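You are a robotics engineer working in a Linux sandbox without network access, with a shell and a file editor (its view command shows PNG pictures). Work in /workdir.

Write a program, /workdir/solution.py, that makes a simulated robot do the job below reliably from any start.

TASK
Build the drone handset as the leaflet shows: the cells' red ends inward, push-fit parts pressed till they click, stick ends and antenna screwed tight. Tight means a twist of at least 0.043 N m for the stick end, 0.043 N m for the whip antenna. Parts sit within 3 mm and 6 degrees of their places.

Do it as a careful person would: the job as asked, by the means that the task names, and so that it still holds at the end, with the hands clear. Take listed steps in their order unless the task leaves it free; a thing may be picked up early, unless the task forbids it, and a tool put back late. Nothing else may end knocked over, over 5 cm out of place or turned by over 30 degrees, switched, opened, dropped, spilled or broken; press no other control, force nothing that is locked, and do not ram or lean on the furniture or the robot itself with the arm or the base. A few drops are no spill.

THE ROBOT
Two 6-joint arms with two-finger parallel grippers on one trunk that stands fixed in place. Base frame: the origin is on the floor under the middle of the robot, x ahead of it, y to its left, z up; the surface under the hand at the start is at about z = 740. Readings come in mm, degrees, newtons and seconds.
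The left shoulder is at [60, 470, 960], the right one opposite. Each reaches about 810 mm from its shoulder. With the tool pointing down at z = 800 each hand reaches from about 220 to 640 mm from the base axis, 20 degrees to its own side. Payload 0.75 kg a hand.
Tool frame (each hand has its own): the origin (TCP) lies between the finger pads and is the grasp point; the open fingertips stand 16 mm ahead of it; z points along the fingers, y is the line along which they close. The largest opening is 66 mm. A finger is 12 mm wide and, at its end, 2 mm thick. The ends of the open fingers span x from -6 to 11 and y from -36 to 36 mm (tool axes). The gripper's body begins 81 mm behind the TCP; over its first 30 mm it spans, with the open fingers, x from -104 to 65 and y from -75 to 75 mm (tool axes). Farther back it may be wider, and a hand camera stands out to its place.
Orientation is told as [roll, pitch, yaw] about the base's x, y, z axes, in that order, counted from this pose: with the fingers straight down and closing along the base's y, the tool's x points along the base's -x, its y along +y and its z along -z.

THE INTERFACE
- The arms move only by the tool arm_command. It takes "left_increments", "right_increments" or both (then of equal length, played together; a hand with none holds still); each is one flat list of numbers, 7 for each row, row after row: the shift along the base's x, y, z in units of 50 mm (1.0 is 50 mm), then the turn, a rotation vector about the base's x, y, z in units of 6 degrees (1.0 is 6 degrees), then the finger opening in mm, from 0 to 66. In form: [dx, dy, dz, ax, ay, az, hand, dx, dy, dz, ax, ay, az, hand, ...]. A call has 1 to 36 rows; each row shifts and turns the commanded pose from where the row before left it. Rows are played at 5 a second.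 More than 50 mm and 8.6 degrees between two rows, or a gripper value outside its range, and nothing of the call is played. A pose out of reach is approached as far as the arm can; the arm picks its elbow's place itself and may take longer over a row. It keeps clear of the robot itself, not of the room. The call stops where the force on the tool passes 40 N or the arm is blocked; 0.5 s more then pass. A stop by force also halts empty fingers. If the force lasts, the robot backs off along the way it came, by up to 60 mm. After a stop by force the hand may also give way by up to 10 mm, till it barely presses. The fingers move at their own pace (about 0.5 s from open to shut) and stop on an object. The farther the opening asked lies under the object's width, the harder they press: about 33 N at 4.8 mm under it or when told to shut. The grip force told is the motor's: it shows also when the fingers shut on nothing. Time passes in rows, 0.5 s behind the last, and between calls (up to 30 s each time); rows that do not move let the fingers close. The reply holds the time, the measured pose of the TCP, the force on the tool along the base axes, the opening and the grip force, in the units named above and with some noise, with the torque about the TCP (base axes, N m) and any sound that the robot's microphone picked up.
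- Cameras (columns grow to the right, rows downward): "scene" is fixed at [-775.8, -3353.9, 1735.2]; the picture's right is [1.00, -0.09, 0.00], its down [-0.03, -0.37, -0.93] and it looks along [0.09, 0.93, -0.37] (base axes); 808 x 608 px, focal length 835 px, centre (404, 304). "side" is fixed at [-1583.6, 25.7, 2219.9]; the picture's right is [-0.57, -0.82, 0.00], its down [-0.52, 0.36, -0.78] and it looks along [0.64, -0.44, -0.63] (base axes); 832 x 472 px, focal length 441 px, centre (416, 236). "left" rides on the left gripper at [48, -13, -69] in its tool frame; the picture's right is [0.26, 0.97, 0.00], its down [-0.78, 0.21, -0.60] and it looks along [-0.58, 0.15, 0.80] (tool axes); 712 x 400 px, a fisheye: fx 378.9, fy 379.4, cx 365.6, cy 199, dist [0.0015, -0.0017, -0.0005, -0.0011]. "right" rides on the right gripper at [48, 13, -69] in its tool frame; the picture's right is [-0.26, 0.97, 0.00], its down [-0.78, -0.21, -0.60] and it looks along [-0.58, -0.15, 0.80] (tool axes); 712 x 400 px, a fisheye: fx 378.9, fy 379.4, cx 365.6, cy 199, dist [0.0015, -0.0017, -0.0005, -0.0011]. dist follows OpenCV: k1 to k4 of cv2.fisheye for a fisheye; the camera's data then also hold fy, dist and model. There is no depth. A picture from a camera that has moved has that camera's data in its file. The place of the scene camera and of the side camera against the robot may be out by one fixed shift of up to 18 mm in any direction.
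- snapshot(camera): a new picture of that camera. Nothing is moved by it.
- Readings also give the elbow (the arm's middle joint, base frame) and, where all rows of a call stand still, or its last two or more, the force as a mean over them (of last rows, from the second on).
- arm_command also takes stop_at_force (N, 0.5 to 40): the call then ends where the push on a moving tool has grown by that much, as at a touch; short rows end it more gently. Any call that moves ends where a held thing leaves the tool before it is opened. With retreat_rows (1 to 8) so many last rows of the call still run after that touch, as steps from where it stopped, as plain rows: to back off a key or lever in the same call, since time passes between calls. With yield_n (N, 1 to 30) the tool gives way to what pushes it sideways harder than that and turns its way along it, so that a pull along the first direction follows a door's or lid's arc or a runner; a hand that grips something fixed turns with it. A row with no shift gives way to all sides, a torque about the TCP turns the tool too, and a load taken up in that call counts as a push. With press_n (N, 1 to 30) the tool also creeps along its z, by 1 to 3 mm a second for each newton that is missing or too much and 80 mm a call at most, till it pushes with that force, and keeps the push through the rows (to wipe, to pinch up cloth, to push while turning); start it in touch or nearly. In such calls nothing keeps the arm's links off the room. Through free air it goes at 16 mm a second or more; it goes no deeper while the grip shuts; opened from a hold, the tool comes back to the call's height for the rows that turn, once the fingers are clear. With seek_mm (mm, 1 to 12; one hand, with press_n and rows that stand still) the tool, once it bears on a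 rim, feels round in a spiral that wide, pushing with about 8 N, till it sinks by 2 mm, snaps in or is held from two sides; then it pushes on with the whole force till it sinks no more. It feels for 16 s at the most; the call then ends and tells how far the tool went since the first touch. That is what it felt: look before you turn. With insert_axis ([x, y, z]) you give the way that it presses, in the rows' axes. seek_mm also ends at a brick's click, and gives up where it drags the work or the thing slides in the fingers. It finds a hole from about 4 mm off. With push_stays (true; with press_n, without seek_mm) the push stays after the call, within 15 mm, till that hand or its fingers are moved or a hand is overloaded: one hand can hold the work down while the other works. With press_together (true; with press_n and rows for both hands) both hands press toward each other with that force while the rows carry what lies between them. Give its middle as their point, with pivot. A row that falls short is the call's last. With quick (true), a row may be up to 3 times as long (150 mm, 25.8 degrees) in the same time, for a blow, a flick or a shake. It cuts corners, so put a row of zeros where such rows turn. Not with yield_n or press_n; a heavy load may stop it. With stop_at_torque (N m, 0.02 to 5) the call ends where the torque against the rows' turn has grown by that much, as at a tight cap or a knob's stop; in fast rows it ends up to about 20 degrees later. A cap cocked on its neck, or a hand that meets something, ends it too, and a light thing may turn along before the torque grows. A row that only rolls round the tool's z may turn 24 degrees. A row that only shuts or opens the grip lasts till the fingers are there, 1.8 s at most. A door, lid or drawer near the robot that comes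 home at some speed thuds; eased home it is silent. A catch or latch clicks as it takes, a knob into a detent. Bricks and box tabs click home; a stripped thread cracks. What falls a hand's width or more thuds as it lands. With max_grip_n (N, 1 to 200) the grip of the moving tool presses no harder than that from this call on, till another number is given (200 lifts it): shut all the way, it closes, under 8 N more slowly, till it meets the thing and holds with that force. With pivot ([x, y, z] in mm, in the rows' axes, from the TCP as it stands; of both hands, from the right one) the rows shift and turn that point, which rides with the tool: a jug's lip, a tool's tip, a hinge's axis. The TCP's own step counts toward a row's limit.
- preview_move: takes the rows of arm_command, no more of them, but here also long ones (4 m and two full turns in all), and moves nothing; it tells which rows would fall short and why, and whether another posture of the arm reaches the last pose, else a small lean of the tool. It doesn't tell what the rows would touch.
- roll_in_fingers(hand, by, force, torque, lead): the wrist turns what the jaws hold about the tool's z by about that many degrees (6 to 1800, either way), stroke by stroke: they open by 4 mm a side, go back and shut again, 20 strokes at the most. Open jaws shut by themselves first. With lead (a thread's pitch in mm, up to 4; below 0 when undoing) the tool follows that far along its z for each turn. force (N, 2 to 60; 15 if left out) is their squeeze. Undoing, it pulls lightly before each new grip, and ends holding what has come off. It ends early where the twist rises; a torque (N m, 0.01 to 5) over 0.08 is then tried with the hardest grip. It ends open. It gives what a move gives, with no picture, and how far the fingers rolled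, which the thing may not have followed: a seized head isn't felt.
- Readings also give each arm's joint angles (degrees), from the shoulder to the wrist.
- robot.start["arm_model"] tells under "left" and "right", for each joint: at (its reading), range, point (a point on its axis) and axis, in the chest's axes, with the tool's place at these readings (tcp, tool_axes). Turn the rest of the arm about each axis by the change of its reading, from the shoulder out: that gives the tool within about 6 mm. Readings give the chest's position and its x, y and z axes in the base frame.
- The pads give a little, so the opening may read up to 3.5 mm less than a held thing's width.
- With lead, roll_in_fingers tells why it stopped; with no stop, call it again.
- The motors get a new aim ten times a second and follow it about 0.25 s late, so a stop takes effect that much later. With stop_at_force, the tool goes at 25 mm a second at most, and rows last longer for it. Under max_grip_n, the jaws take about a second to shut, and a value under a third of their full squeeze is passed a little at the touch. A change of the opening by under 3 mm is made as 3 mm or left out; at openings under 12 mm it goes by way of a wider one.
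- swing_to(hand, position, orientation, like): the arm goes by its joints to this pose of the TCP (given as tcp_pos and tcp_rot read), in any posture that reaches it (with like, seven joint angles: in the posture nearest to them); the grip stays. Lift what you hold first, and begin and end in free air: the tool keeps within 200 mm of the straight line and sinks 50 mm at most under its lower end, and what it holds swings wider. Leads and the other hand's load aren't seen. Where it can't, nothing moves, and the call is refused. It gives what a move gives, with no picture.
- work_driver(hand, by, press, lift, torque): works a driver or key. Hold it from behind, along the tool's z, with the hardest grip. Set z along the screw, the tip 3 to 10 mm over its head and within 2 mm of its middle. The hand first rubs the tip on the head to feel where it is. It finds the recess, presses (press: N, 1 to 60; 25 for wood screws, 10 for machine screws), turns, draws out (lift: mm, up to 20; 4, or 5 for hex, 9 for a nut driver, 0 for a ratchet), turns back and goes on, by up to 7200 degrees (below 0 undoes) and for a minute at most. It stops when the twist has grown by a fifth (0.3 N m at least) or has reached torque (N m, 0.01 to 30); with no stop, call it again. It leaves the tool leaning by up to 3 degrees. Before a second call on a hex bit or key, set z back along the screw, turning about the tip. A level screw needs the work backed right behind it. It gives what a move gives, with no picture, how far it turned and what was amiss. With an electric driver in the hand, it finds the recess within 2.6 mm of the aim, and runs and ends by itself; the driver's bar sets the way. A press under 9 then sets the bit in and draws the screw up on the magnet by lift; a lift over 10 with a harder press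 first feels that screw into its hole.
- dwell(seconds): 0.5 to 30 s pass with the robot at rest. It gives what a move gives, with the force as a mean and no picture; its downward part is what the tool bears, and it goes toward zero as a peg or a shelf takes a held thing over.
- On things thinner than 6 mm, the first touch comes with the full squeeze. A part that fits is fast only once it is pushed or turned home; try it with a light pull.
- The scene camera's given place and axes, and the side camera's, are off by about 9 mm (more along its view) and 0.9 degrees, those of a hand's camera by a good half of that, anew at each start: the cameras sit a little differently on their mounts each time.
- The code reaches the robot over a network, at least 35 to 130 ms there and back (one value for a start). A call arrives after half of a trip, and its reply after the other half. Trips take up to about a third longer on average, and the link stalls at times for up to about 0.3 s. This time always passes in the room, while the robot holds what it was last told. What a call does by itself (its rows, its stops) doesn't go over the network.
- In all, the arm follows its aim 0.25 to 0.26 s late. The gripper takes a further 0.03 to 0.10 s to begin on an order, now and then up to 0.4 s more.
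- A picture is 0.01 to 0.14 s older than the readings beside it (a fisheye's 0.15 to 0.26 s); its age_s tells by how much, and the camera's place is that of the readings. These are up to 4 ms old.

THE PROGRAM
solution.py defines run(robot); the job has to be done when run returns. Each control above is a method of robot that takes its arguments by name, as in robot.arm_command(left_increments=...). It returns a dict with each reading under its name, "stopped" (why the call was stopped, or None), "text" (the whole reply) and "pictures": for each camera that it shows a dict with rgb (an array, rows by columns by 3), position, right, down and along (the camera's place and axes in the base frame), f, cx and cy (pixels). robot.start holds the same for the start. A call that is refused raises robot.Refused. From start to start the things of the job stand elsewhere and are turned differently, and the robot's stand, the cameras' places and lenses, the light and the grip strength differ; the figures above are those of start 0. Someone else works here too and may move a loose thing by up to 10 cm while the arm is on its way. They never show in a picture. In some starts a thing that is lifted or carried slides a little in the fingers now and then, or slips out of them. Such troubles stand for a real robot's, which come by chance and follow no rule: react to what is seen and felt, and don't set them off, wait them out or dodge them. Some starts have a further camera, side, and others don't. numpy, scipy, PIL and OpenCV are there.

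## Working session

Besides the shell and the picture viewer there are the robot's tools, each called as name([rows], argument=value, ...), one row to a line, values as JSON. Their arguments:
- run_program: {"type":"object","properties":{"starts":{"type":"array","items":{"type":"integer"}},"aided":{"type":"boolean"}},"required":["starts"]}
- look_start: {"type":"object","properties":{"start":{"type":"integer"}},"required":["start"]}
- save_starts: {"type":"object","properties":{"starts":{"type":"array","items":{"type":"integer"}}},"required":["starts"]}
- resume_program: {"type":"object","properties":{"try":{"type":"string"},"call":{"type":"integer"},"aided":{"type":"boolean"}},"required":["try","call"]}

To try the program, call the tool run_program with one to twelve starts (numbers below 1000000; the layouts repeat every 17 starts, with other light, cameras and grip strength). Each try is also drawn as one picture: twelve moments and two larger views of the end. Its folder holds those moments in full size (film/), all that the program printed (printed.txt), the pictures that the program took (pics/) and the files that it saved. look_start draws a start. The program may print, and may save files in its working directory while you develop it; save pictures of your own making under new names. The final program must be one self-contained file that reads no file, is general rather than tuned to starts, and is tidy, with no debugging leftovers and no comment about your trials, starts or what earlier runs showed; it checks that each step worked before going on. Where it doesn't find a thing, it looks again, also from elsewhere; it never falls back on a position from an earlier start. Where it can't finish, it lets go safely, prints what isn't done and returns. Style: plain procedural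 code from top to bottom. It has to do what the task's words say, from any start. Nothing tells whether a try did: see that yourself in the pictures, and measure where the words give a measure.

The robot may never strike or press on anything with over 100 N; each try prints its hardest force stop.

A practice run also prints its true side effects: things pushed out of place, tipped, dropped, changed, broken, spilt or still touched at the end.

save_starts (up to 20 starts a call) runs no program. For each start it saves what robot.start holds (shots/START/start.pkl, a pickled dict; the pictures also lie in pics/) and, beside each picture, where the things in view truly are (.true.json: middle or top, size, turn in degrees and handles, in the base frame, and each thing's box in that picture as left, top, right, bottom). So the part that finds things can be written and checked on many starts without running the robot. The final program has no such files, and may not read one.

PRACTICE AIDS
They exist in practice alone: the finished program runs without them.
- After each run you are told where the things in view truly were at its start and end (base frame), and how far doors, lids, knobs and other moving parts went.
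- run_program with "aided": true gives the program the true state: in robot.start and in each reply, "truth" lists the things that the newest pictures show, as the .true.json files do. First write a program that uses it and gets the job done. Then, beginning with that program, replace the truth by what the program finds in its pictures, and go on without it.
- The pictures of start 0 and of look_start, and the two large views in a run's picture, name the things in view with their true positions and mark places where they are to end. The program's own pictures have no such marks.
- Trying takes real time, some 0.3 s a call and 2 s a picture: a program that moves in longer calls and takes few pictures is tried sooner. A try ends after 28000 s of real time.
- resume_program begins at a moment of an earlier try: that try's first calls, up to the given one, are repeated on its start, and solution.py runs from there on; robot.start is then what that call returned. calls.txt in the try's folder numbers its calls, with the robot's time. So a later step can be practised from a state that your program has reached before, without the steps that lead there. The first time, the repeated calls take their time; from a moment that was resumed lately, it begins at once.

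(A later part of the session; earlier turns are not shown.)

View /tmp/m.jpg

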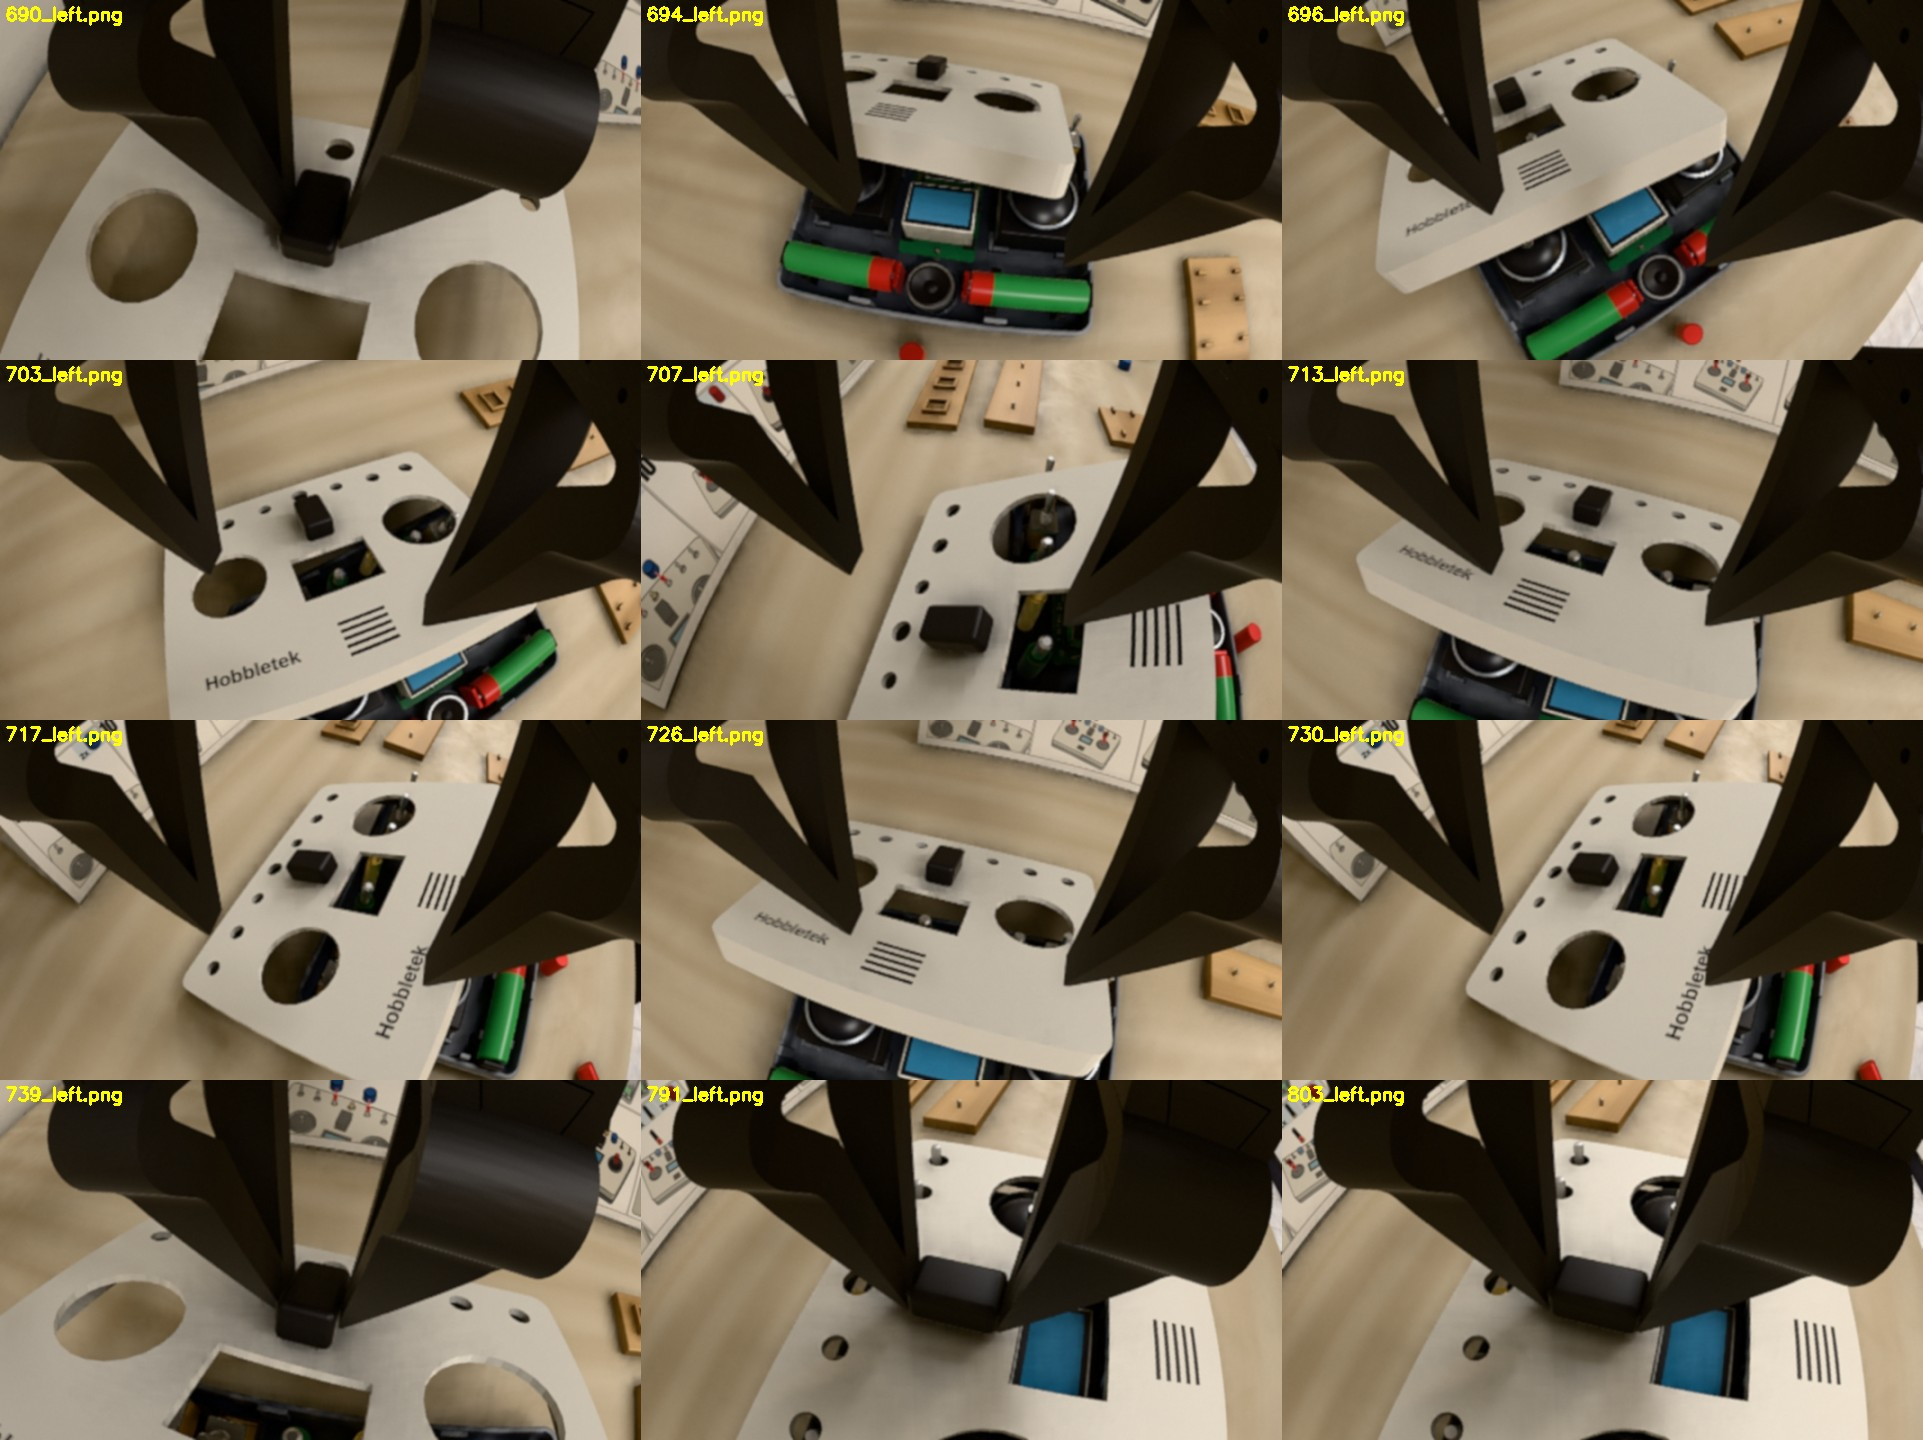

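```bash
cd /workdir && grep -n "SEAT 13\|SEAT 14" runs/045_start22/trace.txt runs/044_start14/trace.txt; a=$(grep "SEAT 13" runs/045_start22/trace.txt | sed 's/^\[\([0-9]*\)\].*/\1/'); b=$(grep "SEAT 14" runs/045_start22/trace.txt | sed 's/^\[\([0-9]*\)\].*/\1/'); C=170 ./tq 045_start22 $a $b
```

```text
runs/045_start22/trace.txt:923:[633] # SEAT 13 front shell real 1838
runs/045_start22/trace.txt:1082:[736] # SEAT 14 knob real 2214
runs/044_start14/trace.txt:1028:[705] # SEAT 13 front shell real 2342
runs/044_start14/trace.txt:1160:[792] # SEAT 14 knob real 2664
[633] # handset 5 0.48 1802.33 [-1.1 1.2 0.4 0.2 -0. -0.3]
[633] # done gimbal 0.73 [ 0.4 0.1 -0. -1.1 -0.1 -1.9] TRUE 444 301 746 -90 0
[633] CHECKPOINT done12
[633] # SEAT 13 front shell real 1838
[634] [466.2,248.1,819.4] [3.6,-0.4,-2.1] Fz 1.59 g 65.8 
[635] # handset 5 0.53 1800.12 [-0.3 0.3 0.3 0.6 -0.2 1.3]
[636] [604.7,460.0,819.4] [0.4,-4.0,90.6] Fz 2.91 g 65.8 
[637] # close front shell 0.77 0.36 [ 0.1 -0.2 0.1 0.4 -0.4 0.4] TRUE 605 435 740 2 0
[638] [605.6,459.3,791.0] [0.5,-3.8,90.6] Fz 3.36 g 38.9 
[639] [604.8,459.2,778.0] [0.6,-3.7,90.5] Fz 2.5 g 38.9 
[640] [603.8,459.1,774.5] [0.8,-3.7,90.5] Fz 4.0 g 38.9 
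[641] [604.3,459.1,777.0] [1.1,-3.8,90.5] Fz 2.1 g 38.9 
[642] [604.5,459.2,776.9] [1.1,-3.8,90.5] Fz 3.03 g 15.1 
[642] # gripped [-0.3 0. -0. -0.2 -0. -1. ] 15.1 14.4
[643] [604.1,459.6,805.1] [1.3,-4.0,90.6] Fz -5.89 g 15.1 
[644] # hand front shell 0.75 [ 0.4 -0.3 0.1 0.2 0. -0.3] TRUE 604 435 768 2 0
[645] [467.8,246.5,836.6] [4.4,-0.3,-1.2] Fz 2.25 g 15.1 
[646] # work front shell 0.73 [-0.1 -0. -0.1 -0.1 -0.1 -0. ] TRUE 439 246 800 -90 1
[647] [467.8,246.4,817.8] [4.4,-0.2,-1.5] Fz 2.25 g 15.1 
[648] # work front shell 0.76 [-0.1 0.1 -0.1 -0.2 -0.1 0.1] TRUE 440 246 781 -90 1
[648] # hover [-0.1 0.3 0.3 -1. -1.4 -0.2]
[649] [468.4,245.3,817.4] [4.1,-0.3,-1.6] Fz -1.25 g 15.1 
[649] # hover [ 0. -0. 0.2 0.3 -0.6 -0.6]
[650] [466.8,246.9,812.9] [3.9,-0.5,-1.8] Fz -3.3 g 15.1 
[651] [466.0,247.3,807.8] [3.6,-1.1,-2.0] Fz 0.7 g 15.1 
[652] [468.2,246.0,808.3] [3.9,-0.7,-1.7] Fz 1.0 g 15.1 
[652] # enter [ 0.4 -0.2 0.2 -0.5 -0.4 12.1] 2.6 -1.2 0
[653] [470.0,244.6,806.6] [3.8,-1.0,-1.6] Fz 3.1 g 15.1 
[653] # enter [ 0.7 -0.3 0.3 0.9 1.7 10.3] 0.8 0.9 0
[654] [470.1,244.6,806.5] [3.8,-1.0,-1.6] Fz 5.9 g 15.1 
[654] # enter [ 0.7 -0.3 0.3 0.9 1.8 10.2] 0.7 3.7 0
[655] # work front shell 0.77 [-0. 0.1 -0. -0.1 0. 0. ] TRUE 442 244 770 -90 0
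[656] [468.8,244.7,805.8] [4.0,-0.5,-1.7] Fz 4.2 g 15.1 
[656] # enter [ 0.2 -0. 0.2 0.7 0.1 9.6] 0.1 2.0 1
[657] [468.3,244.9,802.6] [4.1,-0.2,-1.6] Fz 1.6 g 15.1 
[657] # enter [-0.1 0.1 0.3 0.6 -0.5 6.6] -2.9 -0.6 1
[658] {'press_n': 3} [470.2,244.5,796.9] [3.9,-0.7,-2.1] Fz 6.8 g 15.1 
[660] {'press_n': 6} [470.4,244.6,796.8] [3.9,-0.8,-2.1] Fz 7.87 g 15.1 
[660] # pressed 6 0 0.08
[661] {'press_n': 13} [470.5,244.5,796.8] [3.9,-0.9,-2.1] Fz 15.09 g 15.1 
[661] # pressed 13 0 0.01
[662] {'press_n': 19} [470.7,244.5,796.7] [3.9,-1.0,-2.1] Fz 20.1 g 15.1 
[662] # pressed 19 0 0.11
[663] {'press_n': 23} [471.0,244.4,796.7] [3.8,-1.1,-2.1] Fz 23.62 g 15.1 
[663] # pressed 23 0 -0.02
[664] # home 0 0 [ 0.8 -0.1 -0.1 0.8 2.7 0.2]
[665] {'press_n': 3} [472.2,243.9,796.6] [3.6,-1.5,-2.6] Fz 4.9 g 15.1 
[667] {'press_n': 6} [472.4,243.9,796.5] [3.6,-1.6,-2.6] Fz 7.85 g 15.1 
[667] # pressed 6 0 0.1
[668] {'press_n': 13} [472.5,243.8,796.5] [3.5,-1.7,-2.6] Fz 14.81 g 15.1 
[668] # pressed 13 0 -0.02
[669] {'press_n': 19} [472.7,243.8,796.4] [3.5,-1.9,-2.5] Fz 20.2 g 15.1 
[669] # pressed 19 0 0.11
[670] {'press_n': 23} [473.0,243.9,796.3] [3.5,-1.9,-2.5] Fz 23.7 g 15.1 
[670] # pressed 23 0 0.1
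[671] {'press_n': 27} [473.3,243.9,796.2] [3.4,-2.0,-2.5] Fz 27.55 g 15.1 
[671] # pressed 27 0 0.08
[672] # home 1 0 [ 1.8 -0.5 -0.4 1.4 5.5 -0.6]
[673] [473.1,243.6,796.4] [3.4,-2.0,-2.5] Fz -1.15 g 27.1 
[674] [472.6,243.0,795.4] [4.0,-0.5,-2.0] Fz 2.53 g 27.1 
[675] [473.4,242.8,795.3] [3.9,-0.6,-1.9] Fz 4.05 g 15.1 
[676] {'press_n': 6} [473.6,242.8,795.2] [3.8,-0.7,-1.9] Fz 10.04 g 15.1 
[676] # pressed 6 0 0.08
[677] {'press_n': 13} [473.7,242.8,795.1] [3.8,-0.7,-1.9] Fz 14.69 g 15.1 
[677] # pressed 13 0 0.1
[678] {'press_n': 19} [473.9,242.8,795.1] [3.8,-0.7,-1.9] Fz 20.12 g 15.1 
[678] # pressed 19 0 -0.0
[679] {'press_n': 23} [474.1,242.7,795.2] [3.8,-0.8,-1.9] Fz 24.41 g 15.1 
[679] # pressed 23 0 -0.1
[680] {'press_n': 27} [474.3,242.7,795.1] [3.8,-0.8,-1.9] Fz 28.86 g 15.1 
[680] # pressed 27 0 0.1
[681] {'press_n': 29} [474.5,242.6,795.1] [3.8,-0.8,-1.9] Fz 32.15 g 15.1 
[681] # pressed 29 0 -0.0
[682] # home 2 0 [ 0.1 0. -0.1 2.6 6.5 -0.9]
[682] # TROUBLE the front shell did not go into its place
[683] [475.8,242.1,825.5] [3.8,-0.9,-1.8] Fz -5.19 g 15.1 
[684] [451.5,446.7,789.6] [3.1,0.8,-2.7] Fz 2.2 g 15.1 
[685] [451.7,447.1,778.3] [2.9,1.0,-2.9] Fz 2.2 g 15.1 
[686] {'press_n': 3} [452.1,447.0,775.6] [2.9,0.8,-2.9] Fz 4.28 g 15.1 
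[686] # pressed 3 -inf 2.7
[687] {'press_n': 3} [452.3,447.1,775.5] [2.9,0.8,-2.9] Fz 5.95 g 15.1 
[687] # pressed 3 -inf 0.1
[688] # placed [ 0. 0.1 -0.2 1.4 0.3 -1.3]
[689] {'max_grip_n': 200} [452.5,446.8,775.5] [2.8,0.7,-2.8] Fz -2.08 g 28.1 
[690] [453.1,447.2,807.0] [2.9,0.4,-2.8] Fz -4.3 g 28.1 
[691] [391.9,409.1,856.1] [1.6,5.6,19.4] Fz -2.84 g 66.0 
[693] [400.8,454.6,866.8] [-1.0,18.2,-20.4] Fz 0.66 g 66.0 
[695] [398.4,499.5,857.1] [-0.5,9.7,-60.7] Fz -2.67 g 66.0 
[696] # stray front shell [(0.9,0.44),(0.9,0.44),(0.9,0.44)] [447.1 448.6 765.3] [-0. -0. 1.] True TRUE 424 449 740 -91 0
[697] [468.3,238.3,826.0] [0.7,3.9,-91.8] Fz 1.63 g 66.0 
[698] # handset 5 0.51 1950.0 [-0. -0.3 -0.9 1. 3.2 -0.5]
[699] [446.6,445.7,817.5] [-0.9,3.2,-92.9] Fz 2.77 g 66.0 
[700] # close front shell 0.77 0.24 [-0.3 -0.3 -0.2 -0.4 0.3 0.2] TRUE 
[701] [446.8,444.9,789.1] [-0.8,2.9,-93.4] Fz 3.27 g 48.0 
[702] [447.5,444.2,776.8] [-0.8,2.7,-93.5] Fz 2.7 g 48.0 
[703] [447.7,444.6,776.7] [-0.8,2.8,-93.6] Fz 2.59 g 25.2 
[703] # gripped [-0.1 -0. 0.2 -0.6 -0.1 -0.5] 25.2 24
[704] [448.6,444.9,808.6] [-0.7,3.0,-93.5] Fz -6.33 g 25.2 
[705] # hand front shell 0.69 [ 0.4 -0.3 -0. 0.4 0.3 0.2] TRUE 425 449 772 -91 0
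[706] [467.4,242.9,835.9] [0.5,4.2,-92.8] Fz 1.12 g 25.2 
[707] # work front shell 0.68 [0.1 0. 0. 0. 0.1 0. ] TRUE 441 246 799 -91 1
[708] [469.2,241.4,817.4] [0.9,3.8,-92.6] Fz 2.52 g 25.2 
[709] # work front shell 0.68 [ 0. 0. 0. 0. 0. -0.] TRUE 443 244 781 -91 0
[709] # hover [-0.1 0. -0. -0.7 -0.1 -0.1]
[710] [468.8,241.6,812.4] [0.7,3.9,-92.4] Fz 2.0 g 25.2 
[711] [468.7,240.7,808.0] [0.7,3.9,-92.4] Fz 2.2 g 25.2 
[711] # enter [-0.3 0.2 0.3 -0.1 -0.6 12.6] 3.1 -0.1 0
[712] [469.7,240.1,802.6] [1.0,3.9,-92.0] Fz 1.5 g 25.2 
[712] # enter [-0. 0.2 0.7 0.6 0.6 7. ] -2.5 -0.8 0
[713] {'press_n': 3} [469.6,239.5,797.9] [1.0,3.9,-92.2] Fz 4.7 g 25.2 
[715] {'press_n': 6} [469.9,239.3,797.8] [1.1,3.8,-92.1] Fz 7.76 g 25.2 
[715] # pressed 6 0 0.08
[716] {'press_n': 13} [470.1,239.3,797.7] [1.2,3.8,-92.1] Fz 14.71 g 25.2 
[716] # pressed 13 0 0.11
[717] {'press_n': 19} [470.4,239.4,797.5] [1.3,3.8,-92.0] Fz 19.61 g 25.2 
[717] # pressed 19 0 0.21
[718] {'press_n': 23} [470.7,239.5,797.1] [1.4,3.7,-91.9] Fz 23.32 g 25.2 
[718] # pressed 23 0 0.39
[719] # home 0 0 [0.3 0. 0.8 1.3 1.7 1.4]
[720] {'press_n': 3} [471.8,239.3,797.0] [1.6,3.4,-92.5] Fz 4.1 g 25.2 
[722] {'press_n': 6} [472.0,239.3,796.9] [1.7,3.4,-92.5] Fz 7.77 g 25.2 
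[722] # pressed 6 0 0.11
[723] {'press_n': 13} [472.1,239.3,796.8] [1.7,3.4,-92.5] Fz 15.08 g 25.2 
[723] # pressed 13 0 0.1
[724] {'press_n': 19} [472.0,239.3,796.3] [1.9,3.3,-92.5] Fz 19.53 g 25.2 
[724] # pressed 19 0 0.49
[725] {'press_n': 23} [472.4,239.1,795.6] [2.0,3.3,-92.4] Fz 23.41 g 25.4 
[725] # pressed 23 0 0.71
[726] {'press_n': 27} [472.6,239.0,795.6] [2.1,3.2,-92.4] Fz 27.66 g 25.4 
[726] # pressed 27 0 -0.02
[727] # home 1 0 [ 1.1 -0.4 0.4 1.7 4. -0.3]
[728] [472.4,238.9,795.8] [2.1,3.2,-92.5] Fz -0.64 g 37.4 
[729] [471.3,238.6,794.4] [0.2,3.5,-92.9] Fz 2.16 g 37.4 
[730] [471.5,238.8,794.3] [0.2,3.5,-93.0] Fz 2.34 g 25.2 
[731] {'press_n': 6} [471.7,238.8,794.1] [0.3,3.5,-93.0] Fz 8.96 g 25.2 
[731] # pressed 6 0 0.21
[732] {'press_n': 13} [471.8,238.7,794.1] [0.3,3.5,-93.0] Fz 14.64 g 25.2 
[732] # pressed 13 0 -0.0
[733] {'press_n': 19} [471.6,238.5,792.9] [0.2,3.5,-93.0] Fz 20.11 g 25.2 heard: snap
[733] # pressed 19 1 1.2
[734] # home 2 1 [-0.2 0.1 -0.3 1.9 2.1 -1.5]
[735] {'max_grip_n': 200} [471.5,238.5,793.2] [0.2,3.6,-93.0] Fz -1.18 g 37.2 
[736] [472.4,239.0,826.0] [0.5,3.8,-92.9] Fz -5.2 g 37.2 
[736] CHECKPOINT done13
[736] # SEAT 14 knob real 2214
```

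```bash
cd /workdir && cat dev/clicks.py; for r in runs/044_* runs/045_*; do n=$(basename $r); a=$(grep "SEAT 13" $r/trace.txt | sed 's/^\[\([0-9]*\)\].*/\1/'); b=$(grep "SEAT 14" $r/trace.txt | sed 's/^\[\([0-9]*\)\].*/\1/'); [ -n "$b" ] && echo "$n: $(C=200 ./tq $n $a $b | grep -E "# gripped|# home|# pressed .* 1 |TROUBLE" | sed -e 's/^\[[0-9]*\] # //' -e 's/gripped \[[^]]*\]/g/' | tr '\n' '|')"; done
```

```text
import glob,re,sys,collections
R=collections.defaultdict(list)
for f in sorted(glob.glob('runs/04[0-9]_start*/trace.txt')+glob.glob('runs/05[0-9]_start*/trace.txt')):
    kind=None;w=None;last=None
    for l in open(f):
        if '# SEAT' in l: kind=re.search(r'SEAT \d+ (.*) real',l)[1]
        if '# gripped' in l: w=l.split()[-1]
        if '# pressed' in l: last=l.split()[3]
        m=re.search(r'# home (\d) (\d)',l)
        if m and kind in sys.argv[1:]: R[kind].append(f"{f.split('/')[1].replace('_start',':')}/w{w}/e{m[1]}/{last if m[2]!='0' else 'NO'}")
for k,v in R.items(): print(k,' '.join(v))
044_start10: g 15.2 14.4|pressed 19 1 1.28|home 0 1 [ 1.3 -0.7 -0.6 0.6 3.2 -2.6]|
044_start11: g 15.1 14.4|pressed 19 1 1.1|home 0 1 [ 0.5 -0.3 0.1 0.2 0.9 -2.8]|
044_start14: g 25.1 24|home 0 0 [ 0.3 -0.3 -0.1 1.7 0.4 1.5]|home 1 0 [ 1.4 -1. -0.6 4.9 3.7 0.3]|home 2 0 [ 2.6 -1.7 -1. 8.3 7.4 -0.3]|TROUBLE the front shell did not go into its place|g 15.2 14.4|pressed 19 1 1.02|home 0 1 [ 0.9 -0.6 -0.4 1.7 4.9 -1.4]|
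044_start15: g 15.2 14.4|pressed 19 1 1.19|home 0 1 [ 1. -0.4 -0.5 -0.4 1. -2.7]|
044_start16: g 15.2 14.4|home 0 0 [-0.3 -0.1 -0.3 -0. 1.7 -0.8]|pressed 19 1 1.1|home 1 1 [ 0.5 -0.6 -0.8 0.7 3.8 -2.3]|
044_start8: g 25.1 24|pressed 23 1 0.6|home 0 1 [ 0.8 -0.4 0.2 0.2 1.1 -1.7]|
044_start9: g 15.1 14.4|pressed 19 1 0.99|home 0 1 [ 0.7 -0.4 0.3 2. 3.1 -2.3]|
045_start17: g 25.1 24|pressed 19 1 1.4|home 0 1 [-0.6 0.8 -0.4 0.6 0.7 -1.8]|
045_start18: g 15.0 14.4|pressed 19 1 1.2|home 0 1 [-0.3 -0.1 -0.4 0.1 0.8 -1.9]|
045_start19: g 15.2 14.4|pressed 19 1 1.3|home 0 1 [ 0.8 -0.1 -0.2 -0.3 1. -2.2]|
045_start20: g 25.2 24|pressed 19 1 1.51|home 0 1 [-0.2 0.8 -0.4 2.2 2.7 -1.3]|
045_start21: g 15.1 14.4|pressed 19 1 0.9|home 0 1 [ 0.2 0. -0.6 -0.4 0.4 -1.9]|
045_start22: g 15.1 14.4|home 0 0 [ 0.8 -0.1 -0.1 0.8 2.7 0.2]|home 1 0 [ 1.8 -0.5 -0.4 1.4 5.5 -0.6]|home 2 0 [ 0.1 0. -0.1 2.6 6.5 -0.9]|TROUBLE the front shell did not go into its place|g 25.2 24|home 0 0 [0.3 0. 0.8 1.3 1.7 1.4]|home 1 0 [ 1.1 -0.4 0.4 1.7 4. -0.3]|pressed 19 1 1.2|home 2 1 [-0.2 0.1 -0.3 1.9 2.1 -1.5]|
045_start23: g 15.0 14.4|pressed 19 1 1.0|home 0 1 [ 0.4 -0.5 -0. 1.1 1.7 -2.7]|
045_start28: g 15.1 14.4|pressed 19 1 1.11|home 0 1 [ 0.4 0.5 -0. 0.1 1.4 -2.5]|
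045_start29: g 15.1 14.4|pressed 19 1 1.11|home 0 1 [ 0.3 -0.4 -0.4 0.2 0.5 -2.4]|
045_start30: g 15.2 14.4|pressed 19 1 0.98|home 0 1 [ 1. -0.5 -0.5 0.1 1.8 -2.5]|
```

```bash
cd /workdir && ls runs/046_start116/pics | grep png | sort -n | awk -F_ '$1>=235 && $1<=500 {printf "%s ", $1}'; echo;  ls runs/046_start114/pics | grep png | sort -n | awk -F_ '$1>=790 && $1<=960 {printf "%s ", $1}'; ./pm 046_start108 3 0.9 128 137 139 145 149 156 162 171 173 181 188 194; cp /tmp/m.jpg /tmp/m2.jpg
```

```text
243 251 253 255 261 264 266 269 271 273 275 277 279 281 283 286 288 290 292 295 297 301 304 306 308 310 312 314 316 318 320 322 324 327 329 331 334 336 341 343 345 347 350 352 354 356 358 360 362 364 366 368 370 381 383 385 388 393 395 398 402 412 417 419 421 433 436 446 448 451 453 461 464 466 468 476 486 494 496 498 
790 792 795 804 809 819 826 828 830 834 860 862 892 895 932 934 936 938 944 946 948 951 954 956 958 
```

View /tmp/m2.jpg

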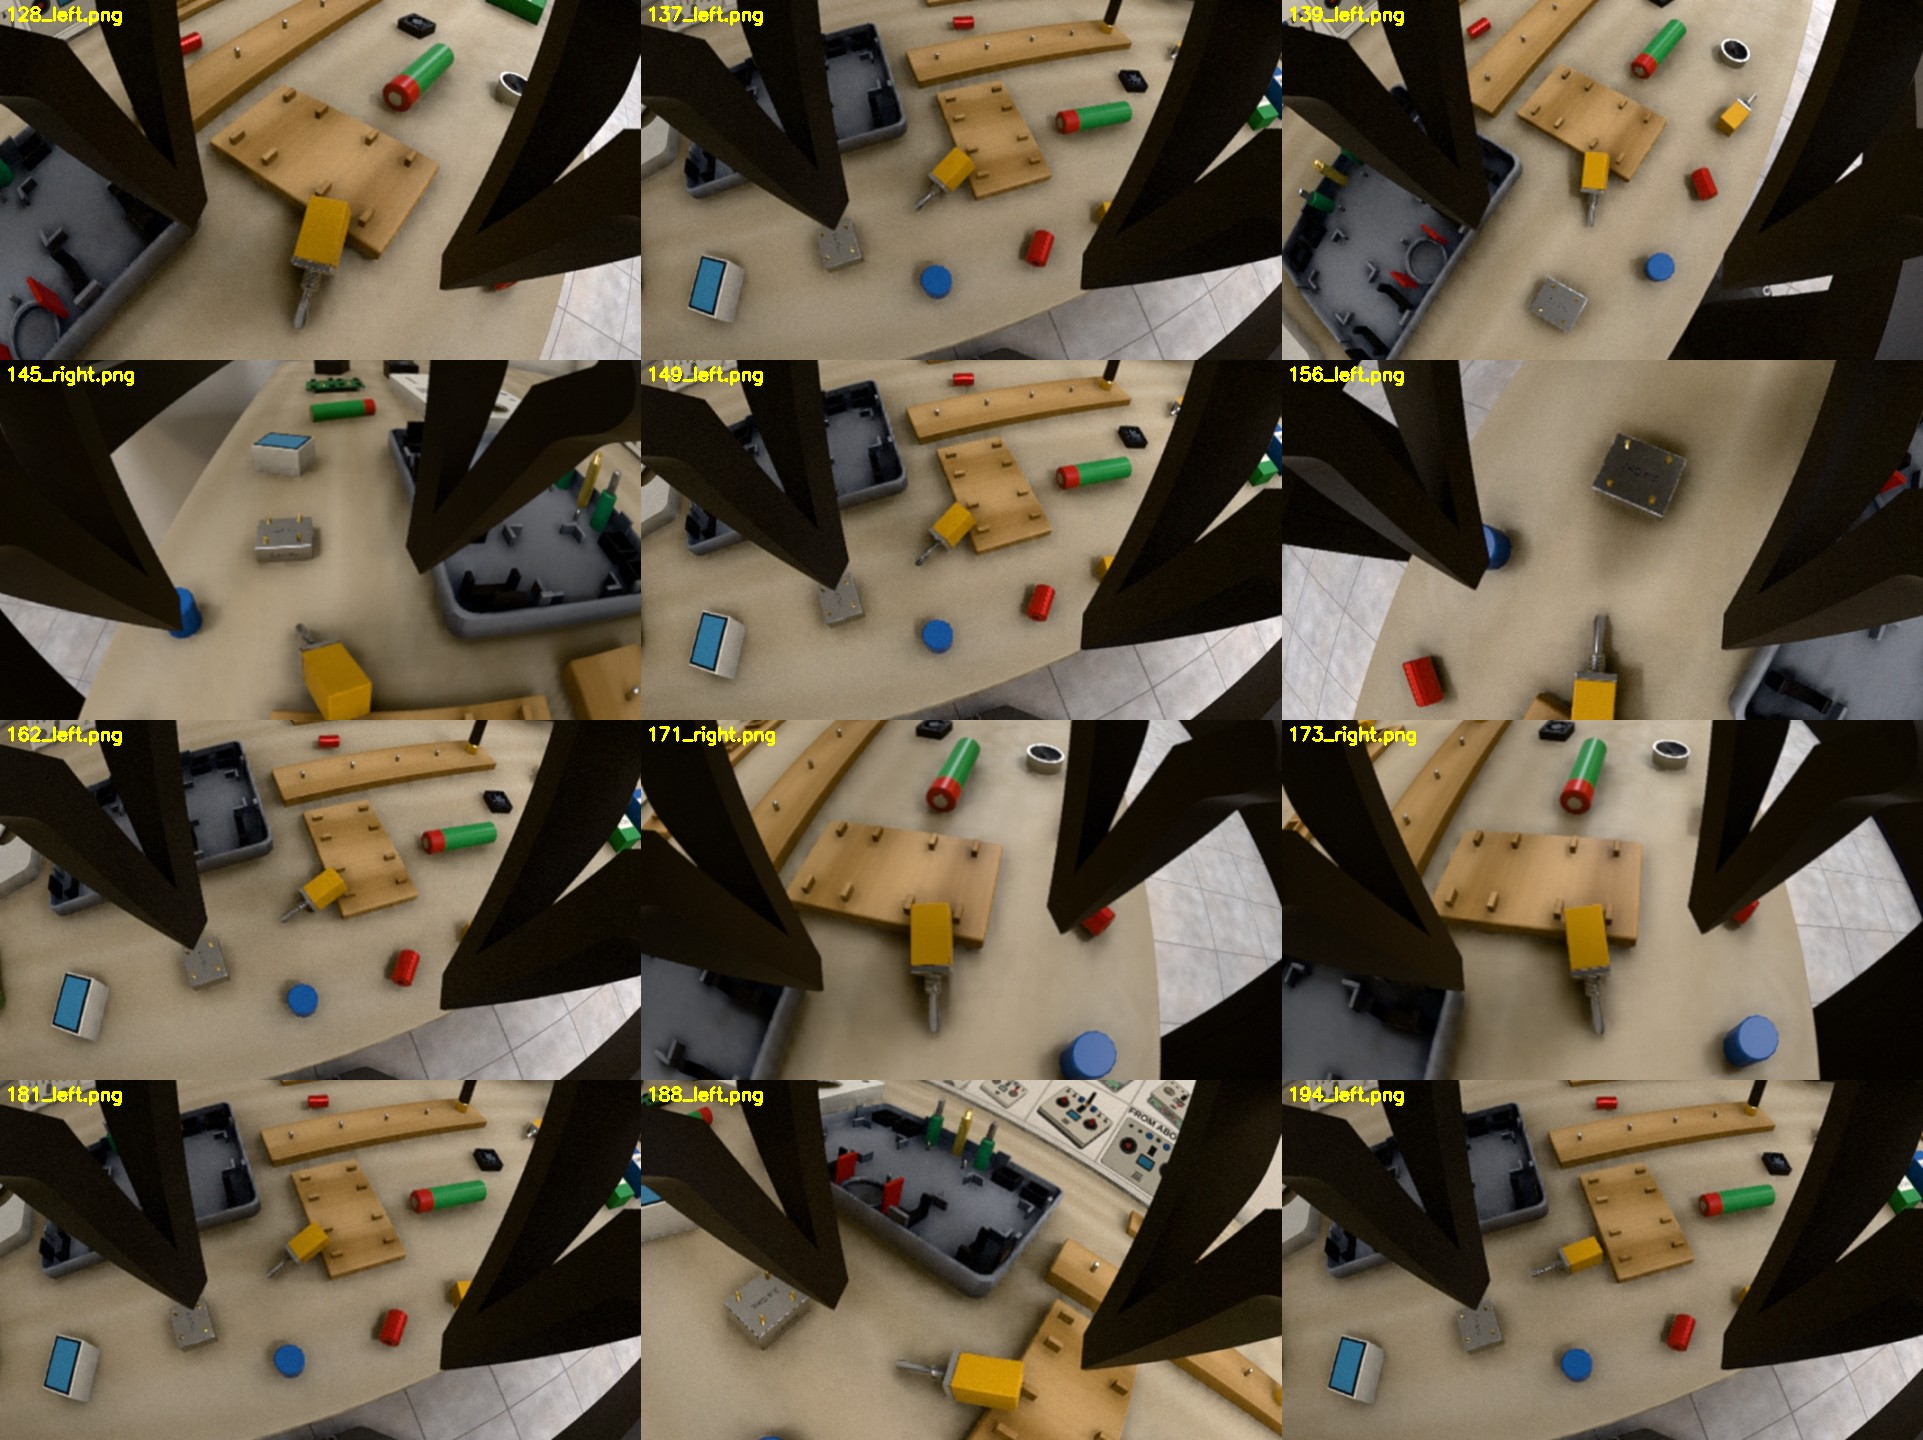

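```bash
cd /workdir && for x in 19:482 30:527 23:111 23:439; do s=${x%:*}; n=${x#*:}; echo "== $x"; C=200 ./tq 045_start$s $((n-9)) $((n+7)) | grep -v "handset\|CHECK"; done
```

```text
== 19:482
[473] {'max_grip_n': 200} [529.8,273.1,773.4] [1.2,1.6,92.8] Fz -1.19 g 16.8 
[474] [531.0,273.1,805.3] [1.1,1.4,92.7] Fz -5.0 g 16.8 
[474] # SEAT 9 switch real 1335
[475] [292.1,447.4,970.9] [-0.9,0.1,2.2] Fz 1.3 g 16.8 
[476] [364.2,-107.3,795.0] [0.7,-40.4,151.3] Fz 2.5 g 66.0 
[477] # close switch 0.54 0.27 [ 0.7 0.1 0.1 -0.3 -0.7 -0.9] TRUE 326 -87 740 -116 90
[478] [346.7,-97.0,773.1] [0.7,-40.2,151.6] Fz 3.24 g 15.2 
[479] [340.7,-92.2,763.5] [0.5,-40.3,151.7] Fz 3.4 g 15.2 
[480] [337.3,-93.5,761.1] [1.2,-40.6,151.2] Fz -1.6 g 15.2 
[481] [337.1,-93.5,761.1] [1.0,-40.6,151.5] Fz 0.08 g 12.9 
[481] # gripped [-0.1 0.2 0. -0.7 1.2 1.5] 12.9 6.2
[482] [336.8,-93.8,761.3] [1.0,-40.7,151.8] Fz 0.12 g 15.0 
[482] # TROUBLE the fingers did not close on the switch
[483] [329.7,-158.1,858.6] [2.3,6.8,109.7] Fz -2.61 g 66.0 
[485] [291.6,-130.0,871.4] [4.5,17.1,69.9] Fz 0.32 g 66.0 
[487] [248.1,-109.0,858.2] [2.0,8.0,29.4] Fz -2.61 g 66.0 
[488] # stray switch [(0.68,0.66),(0.7,0.62),(0.7,0.62)] [315.7 -83. 747.1] [-1. -0. -0.] True TRUE 323 -87 740 -119 90
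[489] [349.3,-112.2,790.9] [15.3,41.6,-20.7] Fz 2.74 g 66.0 
== 30:527
[518] [516.8,269.7,805.9] [-1.5,2.8,2.1] Fz -5.3 g 16.8 
[518] # SEAT 10 switch real 1724
[519] [293.2,444.6,968.7] [-2.5,0.9,1.7] Fz 1.9 g 16.8 
[520] [574.4,-174.1,804.3] [-4.0,0.0,41.2] Fz 0.73 g 66.0 
[521] # close switch 0.61 0.36 [-1.4 -0.1 -0. -0.1 0.3 0.7] TRUE 564 -188 740 -52 90
[522] [575.2,-177.7,774.1] [-3.9,-0.1,40.1] Fz 2.66 g 29.9 
[523] [574.4,-178.1,769.8] [-3.8,0.1,39.7] Fz 1.9 g 29.9 
[524] [575.2,-177.7,758.9] [-3.9,-0.1,39.8] Fz 3.3 g 29.9 
[525] [573.8,-178.3,755.9] [-3.9,0.1,39.6] Fz -2.7 g 29.9 
[526] [572.5,-177.6,756.1] [-4.0,-0.1,39.8] Fz -0.78 g 11.3 
[526] # gripped [ 0.2 -0.3 0.2 1.3 1.1 0.7] 11.3 6.2
[527] [571.7,-178.0,759.4] [-3.9,0.4,39.7] Fz -0.34 g 30.1 
[527] # TROUBLE the fingers did not close on the switch
[528] [531.8,-264.9,874.1] [-0.7,9.5,86.7] Fz -2.09 g 66.0 
[530] [510.8,-219.0,885.6] [0.2,16.4,45.6] Fz -0.86 g 66.0 
[532] [480.1,-177.3,871.0] [-1.3,4.2,6.6] Fz -1.78 g 66.0 
[533] # stray switch [(0.63,0.68),(0.63,0.68),(0.63,0.68)] [ 548.2 -195.2 746.8] [-1. 0. -0.] True TRUE 556 -190 740 -57 90
[534] [556.9,-189.9,801.1] [0.4,-3.9,-54.9] Fz 1.74 g 66.0 
== 23:111
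[102] [331.0,3.9,861.0] [-22.4,-8.6,74.8] Fz -2.42 g 65.7 
[103] # bore 1 0.98 1.01
[103] # bore 1 0.95 1.01
[103] # bore 1 0.85 1.03
[103] # bore 1 0.78 1.01
[103] # bore 1 0.69 1.06
[103] # bore 1 0.63 1.08
[103] # bore 1 0.49 1.11
[103] # bore 1 0.5 1.06
[103] # parts [('antenna',0.8,np.False_),('switch',0.54,np.False_)] missing []
[104] [291.4,-447.4,969.5] [1.1,0.1,0.0] Fz 1.6 g 65.7 
[105] [330.1,57.0,792.2] [11.9,28.8,114.4] Fz 3.05 g 66.0 
[106] # close switch 0.5 0.33 [ 0.2 -2.6 -0.5 0.1 0.4 -1.1] TRUE 343 19 734 89 108
[107] [331.0,43.4,765.9] [11.1,31.4,113.8] Fz 4.44 g 20.1 
[108] [331.6,41.2,766.7] [10.8,31.5,113.4] Fz 3.6 g 20.1 
[109] [331.5,35.9,755.5] [11.1,31.4,113.7] Fz 4.2 g 20.1 
[110] [333.8,34.2,758.4] [11.4,32.0,114.1] Fz 6.0 g 0.0 
[110] # gripped [ 0.1 0.4 -0.1 2.2 -0.3 -1.7] 0.0 6.2
[111] [332.2,33.5,757.0] [11.5,32.0,113.8] Fz 4.51 g 20.1 
[111] # TROUBLE the fingers did not close on the switch
[112] [267.0,37.7,876.6] [0.1,5.6,-35.3] Fz -4.99 g 66.0 
[114] [316.7,62.4,890.7] [-2.8,16.8,-75.2] Fz -0.74 g 66.0 
[116] [360.0,95.5,878.7] [-1.2,8.6,-115.6] Fz -1.62 g 66.0 
[117] # stray switch [(0.52,0.53),(0.52,0.52),(0.52,0.52)] [360.8 13.7 747.3] [-1. 0. -0.] True TRUE 355 19 740 54 90
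[118] [400.6,172.8,890.9] [-0.7,9.3,-58.7] Fz -1.61 g 66.0 
== 23:439
[430] # enter [ 0.2 -0.2 0.5 0.4 0. -0.1] -8.8 -5.0 2
[431] {'max_grip_n': 200} [480.1,88.7,772.7] [-1.4,-1.2,88.8] Fz -1.83 g 16.8 
[432] [479.7,89.4,804.1] [-1.4,-1.3,88.9] Fz -4.3 g 16.8 
[432] # SEAT 9 switch real 1432
[433] [294.1,452.4,972.2] [2.3,0.1,-2.2] Fz 2.6 g 16.8 
[434] [387.5,-257.4,790.6] [-26.4,26.5,94.6] Fz 2.82 g 66.0 
[435] # close switch 0.66 0.49 [-0.5 0. 0. 0.1 0.6 -0.1] TRUE 640 -254 740 108 90
[436] [402.6,-268.1,767.9] [-26.4,26.5,93.9] Fz 3.58 g 19.8 
[437] [409.4,-271.9,758.1] [-26.3,26.5,94.0] Fz 4.4 g 19.8 
[438] [410.0,-271.3,758.8] [-26.5,26.5,93.9] Fz 5.4 g 0.0 
[438] # gripped [-0. -0.3 0.2 -1. -1.5 -1.3] 0.0 6.2
[439] [410.0,-271.1,759.1] [-26.6,26.6,94.0] Fz 0.67 g 20.1 
[439] # TROUBLE the fingers did not close on the switch
[440] [391.2,-365.1,871.0] [2.1,5.5,80.8] Fz -5.3 g 65.7 
[442] [371.0,-315.4,882.6] [5.9,15.9,41.5] Fz 0.11 g 65.7 
[444] [343.7,-272.2,871.0] [2.9,7.1,0.8] Fz -2.14 g 65.7 
[445] # stray switch [(0.69,0.64),(0.74,0.68),(0.74,0.68)] [ 423.7 -294.7 747.3] [-1. 0. 0.] True TRUE 422 -286 740 -75 90
[446] [413.0,-267.8,793.5] [-12.8,28.5,80.3] Fz 2.01 g 65.7 
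```

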